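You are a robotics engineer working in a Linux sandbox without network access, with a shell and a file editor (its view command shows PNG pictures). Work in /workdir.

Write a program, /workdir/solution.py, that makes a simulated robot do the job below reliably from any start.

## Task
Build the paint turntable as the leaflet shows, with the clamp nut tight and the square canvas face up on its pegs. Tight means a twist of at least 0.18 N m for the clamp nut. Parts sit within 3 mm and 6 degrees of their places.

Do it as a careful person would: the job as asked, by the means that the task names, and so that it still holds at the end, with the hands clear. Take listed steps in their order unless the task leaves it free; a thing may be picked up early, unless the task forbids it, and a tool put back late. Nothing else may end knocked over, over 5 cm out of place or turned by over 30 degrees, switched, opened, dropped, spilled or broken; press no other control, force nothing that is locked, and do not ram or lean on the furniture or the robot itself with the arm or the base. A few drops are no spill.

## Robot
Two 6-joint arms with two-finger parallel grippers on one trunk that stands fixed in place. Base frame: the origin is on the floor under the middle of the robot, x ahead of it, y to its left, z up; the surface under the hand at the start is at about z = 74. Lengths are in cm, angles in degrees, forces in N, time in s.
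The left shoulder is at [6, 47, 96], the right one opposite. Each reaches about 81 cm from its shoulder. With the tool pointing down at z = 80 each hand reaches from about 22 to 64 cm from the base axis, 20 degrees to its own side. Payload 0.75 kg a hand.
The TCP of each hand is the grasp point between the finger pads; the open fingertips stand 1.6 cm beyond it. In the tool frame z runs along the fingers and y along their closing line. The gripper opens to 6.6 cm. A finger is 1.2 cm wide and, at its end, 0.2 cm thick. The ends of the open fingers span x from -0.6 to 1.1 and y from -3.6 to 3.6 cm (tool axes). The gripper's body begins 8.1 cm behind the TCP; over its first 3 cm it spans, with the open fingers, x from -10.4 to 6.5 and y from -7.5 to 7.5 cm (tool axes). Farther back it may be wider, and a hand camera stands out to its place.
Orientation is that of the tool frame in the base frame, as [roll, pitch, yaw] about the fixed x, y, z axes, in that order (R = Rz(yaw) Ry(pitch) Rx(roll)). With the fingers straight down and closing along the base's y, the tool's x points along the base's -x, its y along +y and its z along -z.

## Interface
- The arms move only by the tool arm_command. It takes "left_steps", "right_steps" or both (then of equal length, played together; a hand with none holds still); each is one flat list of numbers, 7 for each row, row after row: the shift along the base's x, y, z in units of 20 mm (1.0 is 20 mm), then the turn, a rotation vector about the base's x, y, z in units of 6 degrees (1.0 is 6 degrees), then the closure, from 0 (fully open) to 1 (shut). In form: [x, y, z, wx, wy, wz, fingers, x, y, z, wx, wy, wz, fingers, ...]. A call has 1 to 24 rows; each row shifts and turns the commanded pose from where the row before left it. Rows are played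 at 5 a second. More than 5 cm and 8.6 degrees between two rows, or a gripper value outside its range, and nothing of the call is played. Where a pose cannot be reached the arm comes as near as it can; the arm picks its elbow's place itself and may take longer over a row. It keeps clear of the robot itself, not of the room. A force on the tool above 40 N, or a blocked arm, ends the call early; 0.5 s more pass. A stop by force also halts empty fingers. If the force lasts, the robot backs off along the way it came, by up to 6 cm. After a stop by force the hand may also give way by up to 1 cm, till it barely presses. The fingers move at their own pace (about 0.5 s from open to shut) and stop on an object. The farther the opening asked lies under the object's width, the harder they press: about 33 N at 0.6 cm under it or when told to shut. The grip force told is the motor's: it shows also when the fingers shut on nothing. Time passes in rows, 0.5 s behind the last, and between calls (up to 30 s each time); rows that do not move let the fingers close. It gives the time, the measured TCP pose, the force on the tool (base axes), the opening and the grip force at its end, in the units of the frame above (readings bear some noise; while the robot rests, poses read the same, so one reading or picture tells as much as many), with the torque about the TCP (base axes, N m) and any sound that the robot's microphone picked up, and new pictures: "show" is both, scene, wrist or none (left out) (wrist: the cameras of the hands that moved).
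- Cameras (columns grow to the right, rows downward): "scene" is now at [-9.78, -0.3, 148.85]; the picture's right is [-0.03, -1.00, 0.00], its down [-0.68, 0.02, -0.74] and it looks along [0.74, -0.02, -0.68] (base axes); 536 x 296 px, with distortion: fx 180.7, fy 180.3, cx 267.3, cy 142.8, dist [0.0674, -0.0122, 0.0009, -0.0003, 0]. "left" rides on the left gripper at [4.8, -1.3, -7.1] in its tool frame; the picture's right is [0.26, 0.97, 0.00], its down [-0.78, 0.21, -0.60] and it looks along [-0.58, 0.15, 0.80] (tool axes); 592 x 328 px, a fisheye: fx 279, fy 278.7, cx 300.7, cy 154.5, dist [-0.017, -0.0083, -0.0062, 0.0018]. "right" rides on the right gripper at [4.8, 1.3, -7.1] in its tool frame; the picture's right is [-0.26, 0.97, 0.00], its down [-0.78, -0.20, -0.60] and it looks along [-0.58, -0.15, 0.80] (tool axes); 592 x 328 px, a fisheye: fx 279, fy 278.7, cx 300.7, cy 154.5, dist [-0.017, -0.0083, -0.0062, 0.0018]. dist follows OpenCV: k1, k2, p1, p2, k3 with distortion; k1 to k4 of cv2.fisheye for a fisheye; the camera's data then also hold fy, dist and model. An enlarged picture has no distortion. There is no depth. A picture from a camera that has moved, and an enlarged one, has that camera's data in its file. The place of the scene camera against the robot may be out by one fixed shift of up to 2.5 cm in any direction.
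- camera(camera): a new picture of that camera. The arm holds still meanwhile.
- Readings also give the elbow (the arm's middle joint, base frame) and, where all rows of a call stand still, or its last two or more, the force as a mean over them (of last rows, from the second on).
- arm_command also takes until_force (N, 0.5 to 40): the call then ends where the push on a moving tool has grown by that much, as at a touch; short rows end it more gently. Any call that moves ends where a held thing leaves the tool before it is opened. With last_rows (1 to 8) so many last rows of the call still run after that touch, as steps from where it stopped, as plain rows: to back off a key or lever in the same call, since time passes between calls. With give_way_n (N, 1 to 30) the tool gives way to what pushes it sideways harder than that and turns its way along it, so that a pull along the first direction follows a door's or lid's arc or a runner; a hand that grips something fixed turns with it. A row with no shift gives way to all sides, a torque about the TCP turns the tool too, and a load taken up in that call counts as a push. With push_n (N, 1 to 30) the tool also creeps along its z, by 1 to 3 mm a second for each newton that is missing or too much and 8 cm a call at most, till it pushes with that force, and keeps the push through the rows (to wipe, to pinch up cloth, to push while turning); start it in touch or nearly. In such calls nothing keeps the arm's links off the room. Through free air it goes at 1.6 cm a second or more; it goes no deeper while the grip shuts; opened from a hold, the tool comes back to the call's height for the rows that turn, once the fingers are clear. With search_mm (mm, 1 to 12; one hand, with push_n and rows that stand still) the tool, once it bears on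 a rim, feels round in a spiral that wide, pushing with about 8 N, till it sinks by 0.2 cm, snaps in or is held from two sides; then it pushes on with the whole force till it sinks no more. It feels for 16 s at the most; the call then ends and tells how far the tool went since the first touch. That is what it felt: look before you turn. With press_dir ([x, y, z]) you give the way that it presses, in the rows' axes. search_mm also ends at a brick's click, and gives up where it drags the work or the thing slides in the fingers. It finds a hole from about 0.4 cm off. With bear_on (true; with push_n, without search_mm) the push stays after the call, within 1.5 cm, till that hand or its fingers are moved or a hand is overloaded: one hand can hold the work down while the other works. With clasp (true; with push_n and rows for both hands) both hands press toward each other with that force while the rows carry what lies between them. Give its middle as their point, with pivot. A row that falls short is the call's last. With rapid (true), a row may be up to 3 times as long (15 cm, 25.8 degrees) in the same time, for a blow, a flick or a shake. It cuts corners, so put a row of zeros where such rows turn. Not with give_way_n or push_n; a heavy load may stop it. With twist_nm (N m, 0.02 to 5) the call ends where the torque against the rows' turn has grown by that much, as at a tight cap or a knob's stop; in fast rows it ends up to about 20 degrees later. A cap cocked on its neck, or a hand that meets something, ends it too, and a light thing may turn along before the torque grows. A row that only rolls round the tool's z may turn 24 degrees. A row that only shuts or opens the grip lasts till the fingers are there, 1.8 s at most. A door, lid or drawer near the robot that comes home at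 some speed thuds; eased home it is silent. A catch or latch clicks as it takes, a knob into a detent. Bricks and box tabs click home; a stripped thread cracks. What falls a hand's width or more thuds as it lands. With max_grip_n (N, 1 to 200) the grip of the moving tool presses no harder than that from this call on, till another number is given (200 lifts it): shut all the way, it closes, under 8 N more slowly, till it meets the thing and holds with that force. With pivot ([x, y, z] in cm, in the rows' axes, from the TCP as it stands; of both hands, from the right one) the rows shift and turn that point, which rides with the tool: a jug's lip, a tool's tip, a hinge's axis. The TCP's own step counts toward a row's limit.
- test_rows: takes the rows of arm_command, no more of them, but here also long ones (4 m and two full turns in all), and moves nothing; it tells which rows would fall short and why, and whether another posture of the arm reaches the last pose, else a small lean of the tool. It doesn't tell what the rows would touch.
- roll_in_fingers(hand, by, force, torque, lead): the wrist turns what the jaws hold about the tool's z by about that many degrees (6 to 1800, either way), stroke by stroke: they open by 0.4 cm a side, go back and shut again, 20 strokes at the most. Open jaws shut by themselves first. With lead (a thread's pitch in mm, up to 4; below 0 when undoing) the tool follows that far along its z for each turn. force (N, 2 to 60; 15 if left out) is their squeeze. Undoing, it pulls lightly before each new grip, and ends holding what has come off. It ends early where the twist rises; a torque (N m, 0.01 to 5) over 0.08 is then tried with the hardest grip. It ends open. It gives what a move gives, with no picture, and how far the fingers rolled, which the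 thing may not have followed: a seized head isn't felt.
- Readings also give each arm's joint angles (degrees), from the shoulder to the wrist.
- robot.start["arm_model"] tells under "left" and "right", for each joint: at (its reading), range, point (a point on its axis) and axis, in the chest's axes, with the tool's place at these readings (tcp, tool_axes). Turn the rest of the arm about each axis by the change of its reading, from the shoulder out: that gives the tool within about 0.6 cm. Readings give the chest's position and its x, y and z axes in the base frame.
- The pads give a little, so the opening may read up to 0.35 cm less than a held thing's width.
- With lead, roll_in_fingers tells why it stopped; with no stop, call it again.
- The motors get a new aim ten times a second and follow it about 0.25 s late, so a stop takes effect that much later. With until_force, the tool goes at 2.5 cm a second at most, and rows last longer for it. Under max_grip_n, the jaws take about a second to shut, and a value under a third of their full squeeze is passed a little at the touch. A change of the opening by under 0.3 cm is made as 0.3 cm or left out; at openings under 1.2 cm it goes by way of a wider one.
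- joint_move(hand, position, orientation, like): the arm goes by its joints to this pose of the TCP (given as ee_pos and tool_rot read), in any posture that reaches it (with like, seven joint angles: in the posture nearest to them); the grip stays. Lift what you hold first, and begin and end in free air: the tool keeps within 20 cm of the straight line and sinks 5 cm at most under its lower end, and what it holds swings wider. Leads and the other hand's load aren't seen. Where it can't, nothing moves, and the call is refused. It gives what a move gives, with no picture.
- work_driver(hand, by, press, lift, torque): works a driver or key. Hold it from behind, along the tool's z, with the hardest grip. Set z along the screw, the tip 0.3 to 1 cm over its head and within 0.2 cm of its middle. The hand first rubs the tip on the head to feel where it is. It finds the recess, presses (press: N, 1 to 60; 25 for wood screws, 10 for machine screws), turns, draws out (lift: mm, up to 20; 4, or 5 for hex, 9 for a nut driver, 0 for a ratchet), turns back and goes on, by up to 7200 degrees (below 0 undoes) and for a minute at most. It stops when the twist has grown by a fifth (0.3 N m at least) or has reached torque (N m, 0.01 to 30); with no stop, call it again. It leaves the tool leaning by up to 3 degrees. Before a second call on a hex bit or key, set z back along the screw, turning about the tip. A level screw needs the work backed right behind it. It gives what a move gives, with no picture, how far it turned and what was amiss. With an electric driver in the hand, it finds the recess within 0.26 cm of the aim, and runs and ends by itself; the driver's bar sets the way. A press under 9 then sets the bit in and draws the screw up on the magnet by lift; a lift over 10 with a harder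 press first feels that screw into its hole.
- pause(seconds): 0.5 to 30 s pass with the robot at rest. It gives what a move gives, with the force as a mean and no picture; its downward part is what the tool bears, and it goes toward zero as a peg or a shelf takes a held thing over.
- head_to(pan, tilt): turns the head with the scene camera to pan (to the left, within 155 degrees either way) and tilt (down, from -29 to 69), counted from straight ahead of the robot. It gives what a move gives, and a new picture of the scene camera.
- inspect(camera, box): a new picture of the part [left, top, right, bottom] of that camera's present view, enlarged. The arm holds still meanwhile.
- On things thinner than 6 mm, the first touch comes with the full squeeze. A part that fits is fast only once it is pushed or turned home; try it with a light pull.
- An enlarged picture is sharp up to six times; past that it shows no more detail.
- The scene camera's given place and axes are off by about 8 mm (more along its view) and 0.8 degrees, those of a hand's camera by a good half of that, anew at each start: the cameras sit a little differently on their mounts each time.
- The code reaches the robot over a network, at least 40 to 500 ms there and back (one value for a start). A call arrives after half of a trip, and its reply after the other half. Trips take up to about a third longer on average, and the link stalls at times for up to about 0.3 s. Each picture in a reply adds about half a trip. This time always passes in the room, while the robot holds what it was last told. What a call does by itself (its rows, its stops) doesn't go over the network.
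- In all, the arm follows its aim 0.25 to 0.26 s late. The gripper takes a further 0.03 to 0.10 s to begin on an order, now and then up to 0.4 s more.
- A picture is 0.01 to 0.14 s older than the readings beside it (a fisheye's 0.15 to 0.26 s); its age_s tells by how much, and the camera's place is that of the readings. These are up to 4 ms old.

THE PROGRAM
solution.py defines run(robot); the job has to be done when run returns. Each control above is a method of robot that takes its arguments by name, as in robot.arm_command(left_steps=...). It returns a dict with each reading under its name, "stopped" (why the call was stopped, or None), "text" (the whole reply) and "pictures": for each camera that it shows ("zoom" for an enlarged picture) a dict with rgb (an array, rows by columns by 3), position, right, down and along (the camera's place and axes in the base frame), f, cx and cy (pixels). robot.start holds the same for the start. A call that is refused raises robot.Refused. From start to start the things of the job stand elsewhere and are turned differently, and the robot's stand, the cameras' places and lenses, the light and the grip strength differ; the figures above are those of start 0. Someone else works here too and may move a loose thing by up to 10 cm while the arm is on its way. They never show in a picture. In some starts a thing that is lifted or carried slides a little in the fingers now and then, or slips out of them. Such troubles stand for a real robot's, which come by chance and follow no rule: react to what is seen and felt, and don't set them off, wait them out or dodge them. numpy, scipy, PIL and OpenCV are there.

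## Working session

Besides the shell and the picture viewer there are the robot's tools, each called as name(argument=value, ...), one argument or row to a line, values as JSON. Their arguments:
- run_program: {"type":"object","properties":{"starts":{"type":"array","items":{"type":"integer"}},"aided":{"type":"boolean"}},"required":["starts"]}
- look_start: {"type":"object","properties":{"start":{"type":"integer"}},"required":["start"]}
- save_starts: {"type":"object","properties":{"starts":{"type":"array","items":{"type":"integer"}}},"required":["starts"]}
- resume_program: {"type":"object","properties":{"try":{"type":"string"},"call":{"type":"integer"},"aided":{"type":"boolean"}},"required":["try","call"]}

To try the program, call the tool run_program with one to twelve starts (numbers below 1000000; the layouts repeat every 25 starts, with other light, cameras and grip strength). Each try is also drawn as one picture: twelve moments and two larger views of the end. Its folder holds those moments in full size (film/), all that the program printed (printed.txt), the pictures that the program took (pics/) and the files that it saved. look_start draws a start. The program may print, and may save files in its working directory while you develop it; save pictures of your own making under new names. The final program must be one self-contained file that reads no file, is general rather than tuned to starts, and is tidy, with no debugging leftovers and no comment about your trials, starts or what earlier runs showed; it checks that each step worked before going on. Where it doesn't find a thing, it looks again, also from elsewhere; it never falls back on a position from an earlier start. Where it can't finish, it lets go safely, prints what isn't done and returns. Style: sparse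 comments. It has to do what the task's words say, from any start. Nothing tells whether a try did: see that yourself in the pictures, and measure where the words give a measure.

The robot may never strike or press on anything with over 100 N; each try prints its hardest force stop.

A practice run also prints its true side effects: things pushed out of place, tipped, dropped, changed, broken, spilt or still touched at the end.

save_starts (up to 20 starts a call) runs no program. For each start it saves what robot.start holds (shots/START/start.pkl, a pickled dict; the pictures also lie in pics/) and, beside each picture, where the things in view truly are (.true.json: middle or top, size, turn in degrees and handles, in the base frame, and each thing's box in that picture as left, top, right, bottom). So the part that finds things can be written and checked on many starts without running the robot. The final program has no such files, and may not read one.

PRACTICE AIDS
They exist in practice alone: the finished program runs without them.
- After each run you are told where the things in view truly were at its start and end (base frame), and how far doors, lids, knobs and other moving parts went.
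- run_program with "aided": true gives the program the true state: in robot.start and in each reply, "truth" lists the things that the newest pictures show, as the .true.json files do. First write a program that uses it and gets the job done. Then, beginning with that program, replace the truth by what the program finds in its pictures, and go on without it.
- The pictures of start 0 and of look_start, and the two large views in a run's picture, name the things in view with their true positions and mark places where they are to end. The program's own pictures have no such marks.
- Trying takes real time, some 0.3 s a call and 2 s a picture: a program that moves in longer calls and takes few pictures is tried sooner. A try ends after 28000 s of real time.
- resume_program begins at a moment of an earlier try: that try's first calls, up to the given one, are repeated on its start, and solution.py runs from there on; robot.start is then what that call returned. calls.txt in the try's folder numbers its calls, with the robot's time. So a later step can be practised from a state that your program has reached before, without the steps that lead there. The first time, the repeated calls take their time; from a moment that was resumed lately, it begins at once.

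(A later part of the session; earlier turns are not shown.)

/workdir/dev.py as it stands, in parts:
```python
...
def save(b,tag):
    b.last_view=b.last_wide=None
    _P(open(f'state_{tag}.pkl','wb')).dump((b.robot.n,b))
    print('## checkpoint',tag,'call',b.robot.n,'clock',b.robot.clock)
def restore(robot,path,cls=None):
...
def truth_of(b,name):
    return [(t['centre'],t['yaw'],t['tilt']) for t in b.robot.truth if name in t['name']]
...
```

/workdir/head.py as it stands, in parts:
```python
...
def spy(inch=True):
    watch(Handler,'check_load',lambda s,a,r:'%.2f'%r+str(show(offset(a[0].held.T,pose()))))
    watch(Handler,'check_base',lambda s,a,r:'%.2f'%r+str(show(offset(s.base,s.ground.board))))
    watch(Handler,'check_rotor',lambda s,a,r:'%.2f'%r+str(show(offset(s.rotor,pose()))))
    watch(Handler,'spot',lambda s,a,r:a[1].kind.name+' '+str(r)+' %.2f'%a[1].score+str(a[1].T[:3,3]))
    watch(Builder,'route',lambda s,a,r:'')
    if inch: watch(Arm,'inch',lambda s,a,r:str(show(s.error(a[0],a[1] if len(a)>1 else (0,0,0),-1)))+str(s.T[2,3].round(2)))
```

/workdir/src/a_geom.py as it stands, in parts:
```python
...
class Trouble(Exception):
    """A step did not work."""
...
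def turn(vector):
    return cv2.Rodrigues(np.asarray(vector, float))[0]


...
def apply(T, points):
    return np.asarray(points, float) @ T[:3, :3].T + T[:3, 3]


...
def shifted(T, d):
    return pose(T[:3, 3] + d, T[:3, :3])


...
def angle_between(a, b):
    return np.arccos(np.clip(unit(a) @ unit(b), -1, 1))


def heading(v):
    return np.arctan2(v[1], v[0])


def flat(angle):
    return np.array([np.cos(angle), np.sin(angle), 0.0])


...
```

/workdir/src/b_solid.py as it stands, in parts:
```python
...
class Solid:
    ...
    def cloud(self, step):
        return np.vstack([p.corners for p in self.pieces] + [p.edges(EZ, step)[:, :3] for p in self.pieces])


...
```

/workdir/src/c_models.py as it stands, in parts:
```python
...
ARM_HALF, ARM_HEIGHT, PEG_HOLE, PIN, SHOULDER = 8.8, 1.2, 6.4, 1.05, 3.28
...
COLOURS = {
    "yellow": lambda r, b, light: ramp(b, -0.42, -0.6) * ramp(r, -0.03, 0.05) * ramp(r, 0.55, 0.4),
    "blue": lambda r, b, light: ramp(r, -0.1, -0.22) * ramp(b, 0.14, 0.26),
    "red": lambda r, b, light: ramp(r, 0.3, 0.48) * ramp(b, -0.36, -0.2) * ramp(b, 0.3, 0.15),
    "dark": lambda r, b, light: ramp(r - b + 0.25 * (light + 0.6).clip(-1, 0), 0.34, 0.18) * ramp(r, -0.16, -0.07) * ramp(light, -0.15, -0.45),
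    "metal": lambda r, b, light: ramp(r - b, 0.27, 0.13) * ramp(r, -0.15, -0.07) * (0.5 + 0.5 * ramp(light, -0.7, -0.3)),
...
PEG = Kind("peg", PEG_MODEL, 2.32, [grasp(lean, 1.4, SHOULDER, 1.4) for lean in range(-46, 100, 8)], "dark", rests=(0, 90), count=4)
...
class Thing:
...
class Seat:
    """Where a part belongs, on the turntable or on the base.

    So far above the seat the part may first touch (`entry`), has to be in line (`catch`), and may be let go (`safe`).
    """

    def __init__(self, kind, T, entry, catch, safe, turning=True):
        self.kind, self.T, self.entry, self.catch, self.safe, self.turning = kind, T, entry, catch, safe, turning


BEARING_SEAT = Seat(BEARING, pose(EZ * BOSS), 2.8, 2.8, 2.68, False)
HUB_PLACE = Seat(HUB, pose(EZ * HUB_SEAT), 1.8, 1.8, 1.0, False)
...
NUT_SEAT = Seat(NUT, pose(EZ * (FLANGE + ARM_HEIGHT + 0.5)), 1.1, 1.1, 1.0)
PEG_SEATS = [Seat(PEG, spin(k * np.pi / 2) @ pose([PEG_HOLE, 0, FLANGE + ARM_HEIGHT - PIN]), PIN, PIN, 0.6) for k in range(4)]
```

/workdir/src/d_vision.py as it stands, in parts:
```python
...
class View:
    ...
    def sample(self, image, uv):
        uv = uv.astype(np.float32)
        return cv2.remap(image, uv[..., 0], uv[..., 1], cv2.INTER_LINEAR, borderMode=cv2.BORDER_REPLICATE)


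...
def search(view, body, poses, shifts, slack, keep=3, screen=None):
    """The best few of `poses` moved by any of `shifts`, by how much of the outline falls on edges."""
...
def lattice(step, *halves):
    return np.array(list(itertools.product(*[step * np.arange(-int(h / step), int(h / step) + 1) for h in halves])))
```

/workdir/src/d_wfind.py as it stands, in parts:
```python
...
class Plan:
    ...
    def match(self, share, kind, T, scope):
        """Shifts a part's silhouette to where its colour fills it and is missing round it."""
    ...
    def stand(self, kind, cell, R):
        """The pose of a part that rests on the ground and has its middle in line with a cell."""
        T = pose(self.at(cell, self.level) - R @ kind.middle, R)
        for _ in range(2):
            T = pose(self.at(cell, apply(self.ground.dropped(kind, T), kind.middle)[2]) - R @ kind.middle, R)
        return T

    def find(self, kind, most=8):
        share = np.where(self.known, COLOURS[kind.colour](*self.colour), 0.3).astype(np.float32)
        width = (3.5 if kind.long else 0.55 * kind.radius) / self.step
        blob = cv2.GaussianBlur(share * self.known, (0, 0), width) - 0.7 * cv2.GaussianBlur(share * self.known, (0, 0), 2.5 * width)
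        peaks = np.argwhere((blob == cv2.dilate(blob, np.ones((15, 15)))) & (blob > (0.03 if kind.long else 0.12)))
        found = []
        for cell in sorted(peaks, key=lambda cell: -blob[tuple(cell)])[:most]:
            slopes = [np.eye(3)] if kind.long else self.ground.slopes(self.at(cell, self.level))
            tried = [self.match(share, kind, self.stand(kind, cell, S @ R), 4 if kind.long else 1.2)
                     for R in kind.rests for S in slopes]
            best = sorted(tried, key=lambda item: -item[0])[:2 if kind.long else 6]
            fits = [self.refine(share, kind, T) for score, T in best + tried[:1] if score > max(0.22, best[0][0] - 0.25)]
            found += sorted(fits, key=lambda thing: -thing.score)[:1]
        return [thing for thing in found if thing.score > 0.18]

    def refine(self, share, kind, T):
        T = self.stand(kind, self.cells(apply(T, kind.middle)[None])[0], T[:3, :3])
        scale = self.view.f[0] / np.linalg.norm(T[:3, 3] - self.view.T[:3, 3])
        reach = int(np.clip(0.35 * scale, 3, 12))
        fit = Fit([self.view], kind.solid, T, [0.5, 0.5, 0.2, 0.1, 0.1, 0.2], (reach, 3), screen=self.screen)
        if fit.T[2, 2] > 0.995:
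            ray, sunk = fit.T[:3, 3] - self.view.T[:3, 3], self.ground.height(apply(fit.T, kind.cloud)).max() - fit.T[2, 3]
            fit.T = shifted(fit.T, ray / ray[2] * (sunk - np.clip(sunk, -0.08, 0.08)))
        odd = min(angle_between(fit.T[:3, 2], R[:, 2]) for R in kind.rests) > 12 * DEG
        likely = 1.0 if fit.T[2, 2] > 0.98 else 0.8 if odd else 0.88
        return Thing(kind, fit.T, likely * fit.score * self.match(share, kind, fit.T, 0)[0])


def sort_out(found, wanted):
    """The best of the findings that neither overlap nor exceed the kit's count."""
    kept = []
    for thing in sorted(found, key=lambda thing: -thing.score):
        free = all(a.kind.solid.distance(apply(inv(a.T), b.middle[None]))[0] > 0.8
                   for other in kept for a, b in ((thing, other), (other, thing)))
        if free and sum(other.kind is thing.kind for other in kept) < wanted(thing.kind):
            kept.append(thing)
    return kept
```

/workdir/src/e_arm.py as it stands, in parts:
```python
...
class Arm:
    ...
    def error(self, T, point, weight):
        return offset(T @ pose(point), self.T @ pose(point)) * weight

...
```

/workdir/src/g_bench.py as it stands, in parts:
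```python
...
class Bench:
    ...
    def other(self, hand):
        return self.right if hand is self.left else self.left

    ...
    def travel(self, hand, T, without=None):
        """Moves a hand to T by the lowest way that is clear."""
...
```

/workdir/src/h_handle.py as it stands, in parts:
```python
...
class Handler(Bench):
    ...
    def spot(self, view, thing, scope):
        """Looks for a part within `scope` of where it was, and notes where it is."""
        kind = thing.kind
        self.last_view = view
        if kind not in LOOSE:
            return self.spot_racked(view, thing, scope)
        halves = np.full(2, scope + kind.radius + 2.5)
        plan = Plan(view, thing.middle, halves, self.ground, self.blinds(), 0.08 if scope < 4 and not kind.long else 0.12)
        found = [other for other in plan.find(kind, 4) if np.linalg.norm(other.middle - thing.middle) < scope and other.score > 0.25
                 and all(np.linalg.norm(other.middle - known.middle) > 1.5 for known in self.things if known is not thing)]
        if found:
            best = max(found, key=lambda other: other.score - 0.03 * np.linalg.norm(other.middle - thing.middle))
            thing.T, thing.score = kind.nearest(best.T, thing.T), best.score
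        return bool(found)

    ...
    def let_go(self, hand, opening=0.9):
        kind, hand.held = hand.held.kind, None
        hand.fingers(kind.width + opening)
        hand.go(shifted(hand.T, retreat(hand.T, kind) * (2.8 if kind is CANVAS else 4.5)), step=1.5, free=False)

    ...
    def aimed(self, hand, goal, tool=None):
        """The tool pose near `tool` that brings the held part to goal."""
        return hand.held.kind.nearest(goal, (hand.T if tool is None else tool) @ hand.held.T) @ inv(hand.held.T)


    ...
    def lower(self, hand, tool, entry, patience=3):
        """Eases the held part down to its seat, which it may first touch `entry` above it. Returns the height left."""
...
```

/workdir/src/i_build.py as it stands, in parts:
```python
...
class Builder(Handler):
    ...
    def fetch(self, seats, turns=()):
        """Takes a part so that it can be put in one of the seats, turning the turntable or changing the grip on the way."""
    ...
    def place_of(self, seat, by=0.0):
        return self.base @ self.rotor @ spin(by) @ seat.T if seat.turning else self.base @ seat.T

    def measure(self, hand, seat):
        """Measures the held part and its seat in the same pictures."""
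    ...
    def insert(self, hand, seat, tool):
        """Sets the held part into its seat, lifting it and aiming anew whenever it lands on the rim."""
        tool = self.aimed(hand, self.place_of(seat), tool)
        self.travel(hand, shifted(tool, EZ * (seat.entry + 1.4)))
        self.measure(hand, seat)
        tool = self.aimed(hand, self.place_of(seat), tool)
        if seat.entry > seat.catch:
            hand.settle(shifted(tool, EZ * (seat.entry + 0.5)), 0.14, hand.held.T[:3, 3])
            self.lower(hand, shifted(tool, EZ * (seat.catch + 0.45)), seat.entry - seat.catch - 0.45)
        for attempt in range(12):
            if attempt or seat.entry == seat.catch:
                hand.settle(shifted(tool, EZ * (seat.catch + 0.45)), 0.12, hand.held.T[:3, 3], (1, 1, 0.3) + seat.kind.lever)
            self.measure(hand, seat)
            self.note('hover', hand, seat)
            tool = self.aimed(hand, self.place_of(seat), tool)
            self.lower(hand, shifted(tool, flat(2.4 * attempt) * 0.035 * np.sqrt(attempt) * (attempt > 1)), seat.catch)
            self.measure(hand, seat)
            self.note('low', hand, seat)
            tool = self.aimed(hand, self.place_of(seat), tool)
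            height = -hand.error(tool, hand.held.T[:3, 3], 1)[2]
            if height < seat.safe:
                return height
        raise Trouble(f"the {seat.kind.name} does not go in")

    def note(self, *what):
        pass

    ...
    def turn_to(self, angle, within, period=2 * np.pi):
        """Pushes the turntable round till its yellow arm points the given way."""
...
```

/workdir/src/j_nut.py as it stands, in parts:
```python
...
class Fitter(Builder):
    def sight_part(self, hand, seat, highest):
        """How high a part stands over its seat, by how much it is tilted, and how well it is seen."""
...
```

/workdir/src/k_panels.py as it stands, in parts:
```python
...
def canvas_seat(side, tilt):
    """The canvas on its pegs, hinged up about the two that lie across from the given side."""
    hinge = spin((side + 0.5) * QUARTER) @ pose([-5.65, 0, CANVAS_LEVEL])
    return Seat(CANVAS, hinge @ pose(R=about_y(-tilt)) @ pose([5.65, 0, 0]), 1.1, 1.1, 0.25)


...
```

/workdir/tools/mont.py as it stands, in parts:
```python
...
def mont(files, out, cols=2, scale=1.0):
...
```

View /workdir/tmp/m.png

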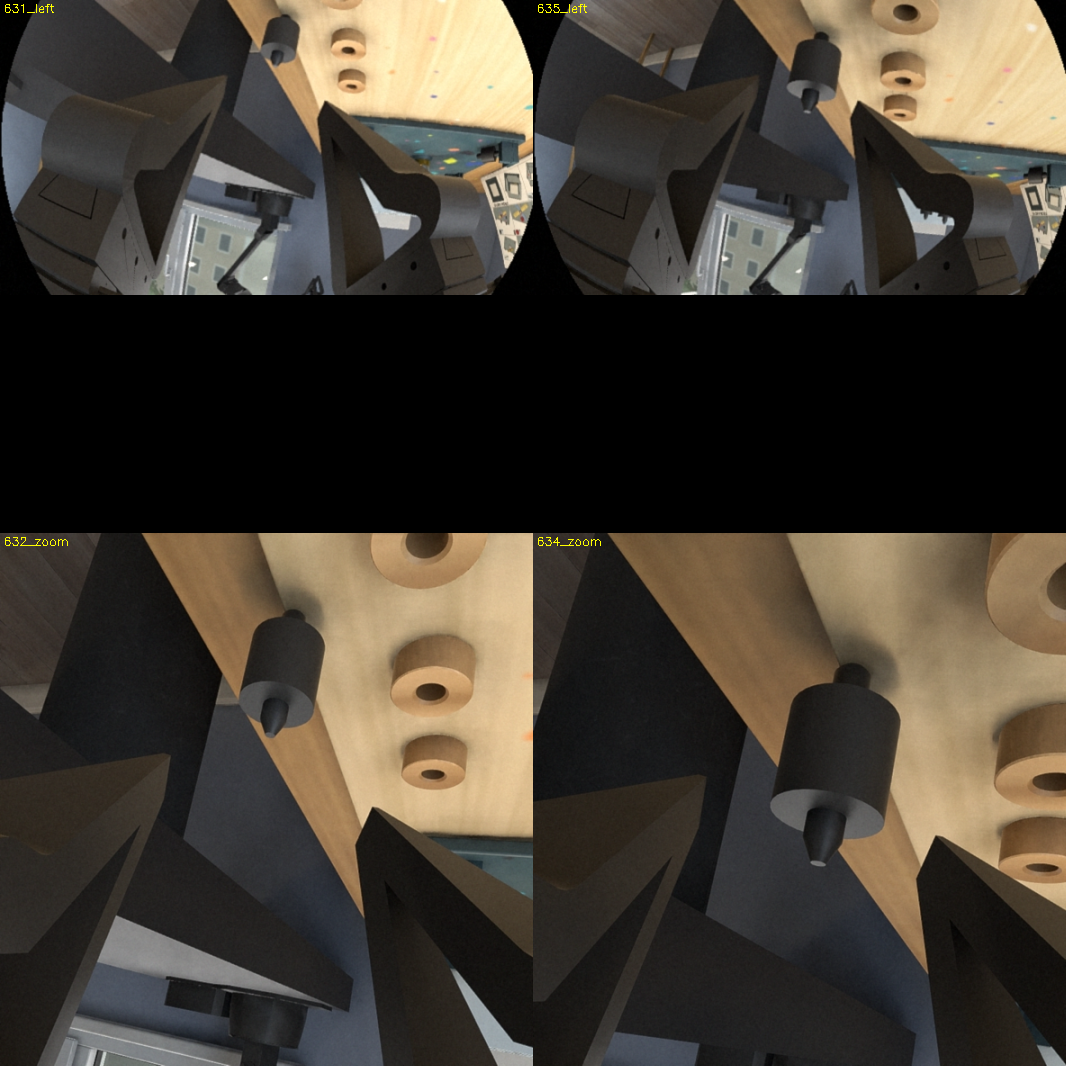

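```bash
cd /workdir && python - <<'EOF'
p='/workdir/src/d_wfind.py'; s=open(p).read()
s=s.replace('''    def find(self, kind, most=8):
        share = np.where(self.known, COLOURS[kind.colour](*self.colour), 0.3).astype(np.float32)
''','''    def share(self, kind):
        return np.where(self.known, COLOURS[kind.colour](*self.colour), 0.3).astype(np.float32)

    def track(self, thing, scope):
        """Finds a part near its known pose by its outline, whatever lies behind it."""
        kind, slack = thing.kind, int(self.view.f[0] / 150) + 1
        starts = search(self.view, kind.solid, [thing.T], lattice(0.1, scope, scope, 0), slack, 2, self.screen)
        fit = max((self.fit(kind, T) for T in starts + [thing.T]), key=lambda f: f.score)
        cells = self.cells(apply(fit.T, kind.middle + 0.75 * (kind.cloud - kind.middle)))
        return Thing(kind, fit.T, fit.score * self.view.sample(self.share(kind), cells[None, :, ::-1]).mean() * min(2 * fit.seen, 1))

    def find(self, kind, most=8):
        share = self.share(kind)
''')
old=s[s.index("    def refine(self"):s.index("def sort_out")]
new='''    def fit(self, kind, T):
        scale = self.view.f[0] / np.linalg.norm(T[:3, 3] - self.view.T[:3, 3])
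        reach = int(np.clip(0.35 * scale, 3, 12))
        fit = Fit([self.view], kind.solid, T, [0.5, 0.5, 0.2, 0.1, 0.1, 0.2], (reach, 3), screen=self.screen)
        if fit.T[2, 2] > 0.995:
            feet = apply(fit.T, kind.cloud[kind.cloud[:, 2] < 0.1] * 1.3)
            ray, sunk = fit.T[:3, 3] - self.view.T[:3, 3], self.ground.height(feet).max() - fit.T[2, 3]
            fit.T = shifted(fit.T, ray / ray[2] * (sunk - np.clip(sunk, -0.08, 0.08)))
        return fit

    def refine(self, share, kind, T):
        fit = self.fit(kind, self.stand(kind, self.cells(apply(T, kind.middle)[None])[0], T[:3, :3]))
        odd = min(angle_between(fit.T[:3, 2], R[:, 2]) for R in kind.rests) > 12 * DEG
        likely = 1.0 if fit.T[2, 2] > 0.98 else 0.8 if odd else 0.88
        return Thing(kind, fit.T, likely * fit.score * self.match(share, kind, fit.T, 0)[0])


'''
s=s.replace(old,new); open(p,'w').write(s)

p='/workdir/src/h_handle.py'; s=open(p).read()
s=s.replace('''        found = [other for other in plan.find(kind, 4) if np.linalg.norm(other.middle - thing.middle) < scope and other.score > 0.25
''','''        found = [other for other in plan.find(kind, 4) + [plan.track(thing, 0.8)]
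                 if np.linalg.norm(other.middle - thing.middle) < scope and other.score > 0.25
''')
open(p,'w').write(s)

p='/workdir/src/c_models.py'; s=open(p).read()
s=s.replace('''    So far above the seat the part may first touch (`entry`), has to be in line (`catch`), and may be let go (`safe`).
    """

    def __init__(self, kind, T, entry, catch, safe, turning=True):
        self.kind, self.T, self.entry, self.catch, self.safe, self.turning = kind, T, entry, catch, safe, turning
''','''    So far above the seat the part may first touch (`entry`), has to be in line (`catch`), and may be let go (`safe`).
    It is lowered to each of the heights `stops` in turn.
    """

    def __init__(self, kind, T, entry, catch, safe, turning=True, stops=(0,)):
        self.kind, self.T, self.entry, self.catch, self.safe = kind, T, entry, catch, safe
        self.turning, self.stops = turning, stops
''').replace("PIN, PIN, 0.6) for k in range(4)]","PIN, PIN, 0.55, stops=(0.7, 0.2))\n             for k in range(4)]")
open(p,'w').write(s)

p='/workdir/src/i_build.py'; s=open(p).read()
old=s[s.index("            self.lower(hand, shifted(tool, flat(2.4"):s.index('        raise Trouble(f"the {seat.kind.name} does not go in")')]
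new='''            aside = flat(2.4 * attempt) * 0.035 * np.sqrt(attempt) * (attempt > 1)
            for stop in seat.stops:
                self.lower(hand, shifted(tool, aside + stop * EZ), seat.catch - stop, 3 - len(seat.stops))
                self.measure(hand, seat)
                self.note('low', hand, seat)
                height = -hand.error(self.aimed(hand, self.place_of(seat), tool), hand.held.T[:3, 3], 1)[2]
                if height > stop + 0.2:
                    break
            if height < seat.safe:
                return height
'''
s=s.replace(old,new); open(p,'w').write(s)
EOF
cat > solution.py <<'EOF'
import sys; sys.path.insert(0,'/workdir')
from head import *
def run(robot):
    b=restore(robot,'/workdir/runs/051_start0/state_peg1.pkl',Finisher)
    for k in range(3):
        free=[s for s in PEG_SEATS if all(np.linalg.norm(t.T[:3,3]-s.T[:3,3])>1 for t in b.on_rotor)]
        leg=b.fetch(free); h=leg.hand
        print('left',b.insert(h,leg.seat,leg.tool))
        b.let_go(h); print(b.sight_part(h,leg.seat,1.2),truth_of(b,'peg'))
        b.on_rotor.append(Thing(PEG,leg.seat.T))
    save(b,'pegs')
    b.turn_to(45*DEG,3*DEG,np.pi); print(truth_of(b,'arm'),np.degrees(heading(b.rotor[:3,0])))
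    save(b,'turned')
    spy(False)
    leg=b.fetch([canvas_seat(k,9*DEG) for k in range(4)]); h=leg.hand; b.leg=leg.seat.T,leg.tool
    save(b,'canheld')
    b.travel(h,shifted(b.aimed(h,b.place_of(leg.seat),leg.tool),EZ*2.5))
    b.measure(h,leg.seat); b.note('over',h,leg.seat)
    save(b,'canover')
EOF
```

```text
(no output)
```

resume_program(
  try="051_start0",
  call=469,
  aided=true,
)

```text
start 0: the program ran to its end; ended at 1256 s after 252 calls; force stops 0; side effects: spin canvas is still touched; picture: runs/053_start0/film.png
truly, at the start (base frame, cm): thrust bearing middle [30.4, 17.9, 75.4], turned 171.0 degrees; turntable hub middle [40.3, 24.5, 77.5], turned -90.0 degrees; turntable arm middle [51.3, 28.6, 75.5], turned -80.0 degrees; turntable arm middle [56.8, 26.0, 75.5], turned -90.0 degrees; thick washer middle [43.8, 15.3, 75.1], turned 20.0 degrees; canvas peg middle [40.2, 19.5, 77.0], turned -88.0 degrees; canvas peg middle [61.5, 31.9, 77.0], turned -167.0 degrees; canvas peg middle [48.7, 14.2, 77.0], turned -155.0 degrees; canvas peg middle [29.1, 27.6, 77.0], turned 117.0 degrees; square canvas middle [45.8, -41.6, 82.5], turned -90.0 degrees; splash wall middle [45.8, -21.9, 80.4], turned 0.0 degrees; splash wall middle [45.8, -26.4, 80.4], turned 0.0 degrees; splash wall middle [45.8, -30.9, 80.4], turned 0.0 degrees; splash wall middle [45.8, -35.4, 80.4], turned 0.0 degrees; clamp nut middle [63.6, 27.0, 75.2], turned 63.0 degrees; turntable base middle [45.8, -4.0, 77.2], turned -90.0 degrees
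truly, at the end (base frame, cm): thrust bearing middle [45.8, -4.0, 77.2], turned 135.0 degrees; turntable hub middle [45.8, -4.0, 80.3], turned 128.0 degrees; turntable arm middle [45.8, -4.0, 80.8], turned -138.0 degrees; turntable arm middle [45.8, -4.0, 80.8], turned -47.0 degrees; thick washer middle [45.8, -4.0, 81.6], turned -49.0 degrees; canvas peg middle [41.1, -8.4, 82.4], turned -145.0 degrees; canvas peg middle [50.5, 0.3, 82.4], turned -169.0 degrees; canvas peg middle [41.5, 0.7, 82.4], turned -173.0 degrees; canvas peg middle [50.2, -8.7, 82.4], turned -167.0 degrees; square canvas middle [45.9, -4.0, 87.6], turned 176.0 degrees; splash wall middle [45.8, -21.8, 80.4], turned 0.0 degrees; splash wall middle [45.8, -26.3, 80.4], turned 0.0 degrees; splash wall middle [45.8, -30.8, 80.4], turned 0.0 degrees; splash wall middle [45.8, -35.3, 80.4], turned 0.0 degrees; clamp nut middle [45.8, -4.0, 82.5], turned 18.0 degrees; turntable base middle [45.8, -4.1, 77.2], turned -90.0 degrees
151.0, 0), ([41.9, 1.1, 82.4], -178.0, 0)]
left 0.2940546792001726
(np.float64(-0.06233793509780128), np.float64(0.007842688508773548), np.float64(0.6869848113507462)) [([40.7, -7.8, 82.4], -151.0, 0), ([50.9, -0.2, 82.4], -175.0, 0), ([41.9, 1.1, 82.4], -178.0, 0), ([29.1, 27.6, 77.0], 117.0, 0)]
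route 5.033790889591624 32
leg left 42.05654726086101 [-0.58  0.    3.16] True 0.0 [50.04 -8.91 80.6 ]
 * 658 hover peg [ 0.08  0.07  1.5  -0.35 -0.05  0.  ] 0.74 gap 2.15 [([40.6, -7.7, 82.4], -153.0, 0), ([51.0, -0.4, 82.4], -177.0, 0), ([49.5, -9.1, 84.0], -176.0, 1)]
 * 671 low peg [-0.53 -0.05  1.19 -1.77  1.28 -0.01] 0.75 gap 2.15 [([40.6, -7.7, 82.4], -153.0, 0), ([51.0, -0.4, 82.4], -177.0, 0), ([49.4, -9.2, 83.5], -177.0, 1)]
 * 675 hover peg [-0.19  0.15  1.87 -0.69  0.99 -0.01] 0.73 gap 2.15 [([40.6, -7.7, 82.4], -152.0, 0), ([51.0, -0.3, 82.4], -176.0, 0), ([49.5, -9.2, 84.1], -176.0, 1)]
 * 688 low peg [-0.36 -0.04  0.6  -1.79  0.65 -0.04] 0.75 gap 2.15 [([40.6, -7.8, 82.4], -152.0, 0), ([51.0, -0.4, 82.4], -176.0, 0), ([49.6, -9.2, 83.0], -176.0, 2)]
 * 691 low peg [-0.49 -0.01  0.22 -0.77  1.29 -0.  ] 0.71 gap 2.15 [([40.6, -7.8, 82.4], -151.0, 0), ([50.9, -0.3, 82.4], -176.0, 0), ([49.6, -9.1, 82.6], -177.0, 1)]
left 0.22067784728702122
(np.float64(0.41203780017505665), np.float64(0.058607257247859645), np.float64(0.15425288672699797)) [([40.6, -7.8, 82.4], -151.0, 0), ([50.9, -0.3, 82.4], -176.0, 0), ([42.0, 1.1, 82.4], -179.0, 0), ([49.6, -9.2, 82.4], -176.0, 0)]
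## checkpoint pegs call 695 clock 1188.9
shove 6.464934105913004 right 1.0461905551859563 30
shove -6.07758559926044 right 0.9591242317966756 29
[([45.8, -4.0, 80.8], -138.0, 0), ([45.8, -4.0, 80.8], -47.0, 0)] -137.68056664744088
## checkpoint turned call 706 clock 1220.8
   route  0.3s
leg right 81.12971959520864 [ 2.11 -7.4   0.83] True 0.0 [46.18 -3.62 84.63]
   spot canvas True 0.88[ 46.06 -42.22  82.54] 0.1s
   spot canvas True 0.87[ 46.08 -42.25  82.54] 0.1s
   check_load 0.86[  2.02  -0.78   7.56  -0.6  127.33 125.93] 0.1s
## checkpoint canheld call 716 clock 1238.6
   check_base 0.53[ 0.13 -0.3   0.09  0.48  0.03 -0.17] 0.3s
witness 0.7524969287913521 1286 [-0.31  0.19  0.14 -0.    0.    0.  ]
   check_load 0.82[  1.77  -0.83   7.63  -3.11 125.27 125.58] 0.2s
   check_rotor 0.71[   0.      0.02    2.85    0.27   -0.83 -137.5 ] 0.7s
 * 721 over canvas [-0.15  0.01  2.25 -0.77  1.66 -1.95] 0.82 gap 1.6 [([45.9, -4.0, 87.6], 176.0, 10)]
## checkpoint canover call 721 clock 1254.7
```

```bash
cd /workdir && head -32 runs/053_start0/printed.txt | cut -c1-150; python -c "
from tools.mont import mont
P='runs/053_start0/'
mont([P+x+'.jpg' for x in ('dbg_658_hover','dbg_688_low','dbg_721_over','dbg_721_overw')],'tmp/m.png',2,1)"
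```

```text
leg left 34.15668461072836 [-0.46  0.    3.23] True 0.0 [50.87  0.44 80.49]
 * 486 hover peg [ 0.01  0.02  1.32 -0.08  0.37 -0.  ] 0.70 gap 2.15 [([50.6, 0.2, 83.8], -170.0, 1), ([41.6, 0.8, 82.4], -174.0, 0)]
 * 491 low peg [-0.05 -0.05  1.11 -0.27  0.34 -0.  ] 0.67 gap 2.15 [([50.5, 0.2, 83.6], -170.0, 1), ([41.6, 0.7, 82.4], -173.0, 0)]
 * 494 hover peg [ 0.15 -0.14  1.52 -0.68 -0.51 -0.  ] 0.67 gap 2.15 [([50.7, 0.1, 84.0], -171.0, 1), ([41.6, 0.7, 82.4], -173.0, 0)]
 * 503 low peg [ 0.07 -0.07  0.98 -0.93 -0.41 -0.  ] 0.66 gap 2.15 [([50.6, 0.3, 83.5], -170.0, 1), ([41.5, 0.7, 82.4], -173.0, 0)]
 * 507 hover peg [ 0.02 -0.04  1.6  -0.13  0.43 -0.  ] 0.69 gap 2.15 [([50.6, 0.3, 84.1], -170.0, 1), ([41.5, 0.7, 82.4], -173.0, 0)]
 * 518 low peg [ 0.   -0.07  0.63 -0.96 -0.31 -0.  ] 0.70 gap 2.15 [([50.4, 0.4, 83.1], -170.0, 1), ([41.4, 0.6, 82.4], -172.0, 0)]
 * 522 low peg [ 0.04 -0.01  0.1  -0.72 -0.06 -0.  ] 0.68 gap 2.15 [([50.6, 0.3, 82.6], -170.0, 1), ([41.5, 0.7, 82.4], -173.0, 0)]
left 0.10346908231009877
(np.float64(-0.09086925642318988), np.float64(0.004802133065025732), np.float64(0.6094144366304006)) [([40.2, 19.5, 77.0], -88.0, 0), ([50.6, 0.2, 82.
leg left 33.895458828773315 [-0.46  0.    3.23] True 0.0 [41.3  -8.14 80.52]
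 * 547 hover peg [ 0.06 -0.    1.49  0.29  0.49  0.  ] 0.69 gap 2.15 [([41.0, -8.2, 84.0], -151.0, 1), ([41.5, 0.7, 82.4], -173.0, 0)]
 * 561 low peg [-0.12  0.04  1.03 -1.8   2.91 -0.02] 0.67 gap 2.15 [([40.8, -8.3, 83.3], -152.0, 1), ([41.4, 0.6, 82.4], -173.0, 2)]
 * 566 hover peg [-0.1   0.03  1.64 -1.14  0.48 -0.01] 0.69 gap 2.15 [([40.9, -8.2, 84.1], -151.0, 1), ([41.5, 0.7, 82.4], -173.0, 0)]
 * 573 low peg [-0.03  0.15  1.03 -2.84  1.85 -0.07] 0.70 gap 2.15 [([41.0, -8.3, 83.3], -151.0, 2), ([41.2, 0.4, 82.5], -171.0, 3)]
 * 578 hover peg [ 0.06  0.07  1.49 -0.69  0.31 -0.01] 0.68 gap 2.15 [([41.1, -8.2, 84.0], -151.0, 1), ([41.5, 0.6, 82.4], -172.0, 0)]
 * 587 low peg [ 0.08 -0.15  0.75 -0.33  1.05 -0.  ] 0.67 gap 2.15 [([40.9, -8.3, 83.3], -151.0, 1), ([41.6, 0.8, 82.4], -174.0, 0)]
 * 590 low peg [ 0.12 -0.07  0.75 -0.92  0.42 -0.01] 0.67 gap 2.15 [([41.1, -8.4, 83.3], -151.0, 1), ([41.5, 0.6, 82.4], -173.0, 0)]
 * 593 hover peg [ 0.16 -0.14  1.39 -1.05  0.5  -0.01] 0.69 gap 2.15 [([41.0, -8.3, 83.9], -151.0, 1), ([41.6, 0.7, 82.4], -174.0, 0)]
 * 601 low peg [-0.03  0.04  1.13 -0.77  0.96 -0.01] 0.66 gap 2.15 [([40.9, -8.1, 83.6], -152.0, 1), ([41.6, 0.7, 82.4], -174.0, 0)]
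 * 604 hover peg [ 0.02  0.03  1.46 -1.01  0.73 -0.01] 0.67 gap 2.15 [([40.9, -8.1, 84.0], -152.0, 1), ([41.6, 0.7, 82.4], -174.0, 0)]
 * 615 low peg [-0.11 -0.05  1.04 -0.66 -0.18 -0.01] 0.68 gap 2.15 [([40.8, -8.2, 83.5], -151.0, 1), ([41.6, 0.7, 82.4], -174.0, 0)]
 * 618 hover peg [ 0.06 -0.1   1.54  0.08 -0.1   0.  ] 0.70 gap 2.15 [([40.8, -8.2, 84.1], -151.0, 0), ([41.7, 0.8, 82.4], -175.0, 0)]
 * 630 low peg [ 0.02 -0.06  0.66 -0.88 -0.49 -0.  ] 0.69 gap 2.15 [([40.7, -8.1, 83.2], -151.0, 1), ([41.7, 0.9, 82.4], -176.0, 0)]
 * 633 low peg [ 0.06 -0.03  0.29  0.24  0.21  0.  ] 0.69 gap 2.15 [([40.6, -7.8, 82.8], -151.0, 0), ([41.9, 1.1, 82.4], -178.0, 0)]
left 0.2940546792001726
(np.float64(-0.06233793509780128), np.float64(0.007842688508773548), np.float64(0.6869848113507462)) [([40.7, -7.8, 82.4], -151.0, 0), ([50.9, -0.2, 8
route 5.033790889591624 32
leg left 42.05654726086101 [-0.58  0.    3.16] True 0.0 [50.04 -8.91 80.6 ]
 * 658 hover peg [ 0.08  0.07  1.5  -0.35 -0.05  0.  ] 0.74 gap 2.15 [([40.6, -7.7, 82.4], -153.0, 0), ([51.0, -0.4, 82.4], -177.0, 0), ([49.5, -9.1, 
 * 671 low peg [-0.53 -0.05  1.19 -1.77  1.28 -0.01] 0.75 gap 2.15 [([40.6, -7.7, 82.4], -153.0, 0), ([51.0, -0.4, 82.4], -177.0, 0), ([49.4, -9.2, 83
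 * 675 hover peg [-0.19  0.15  1.87 -0.69  0.99 -0.01] 0.73 gap 2.15 [([40.6, -7.7, 82.4], -152.0, 0), ([51.0, -0.3, 82.4], -176.0, 0), ([49.5, -9.2, 
```

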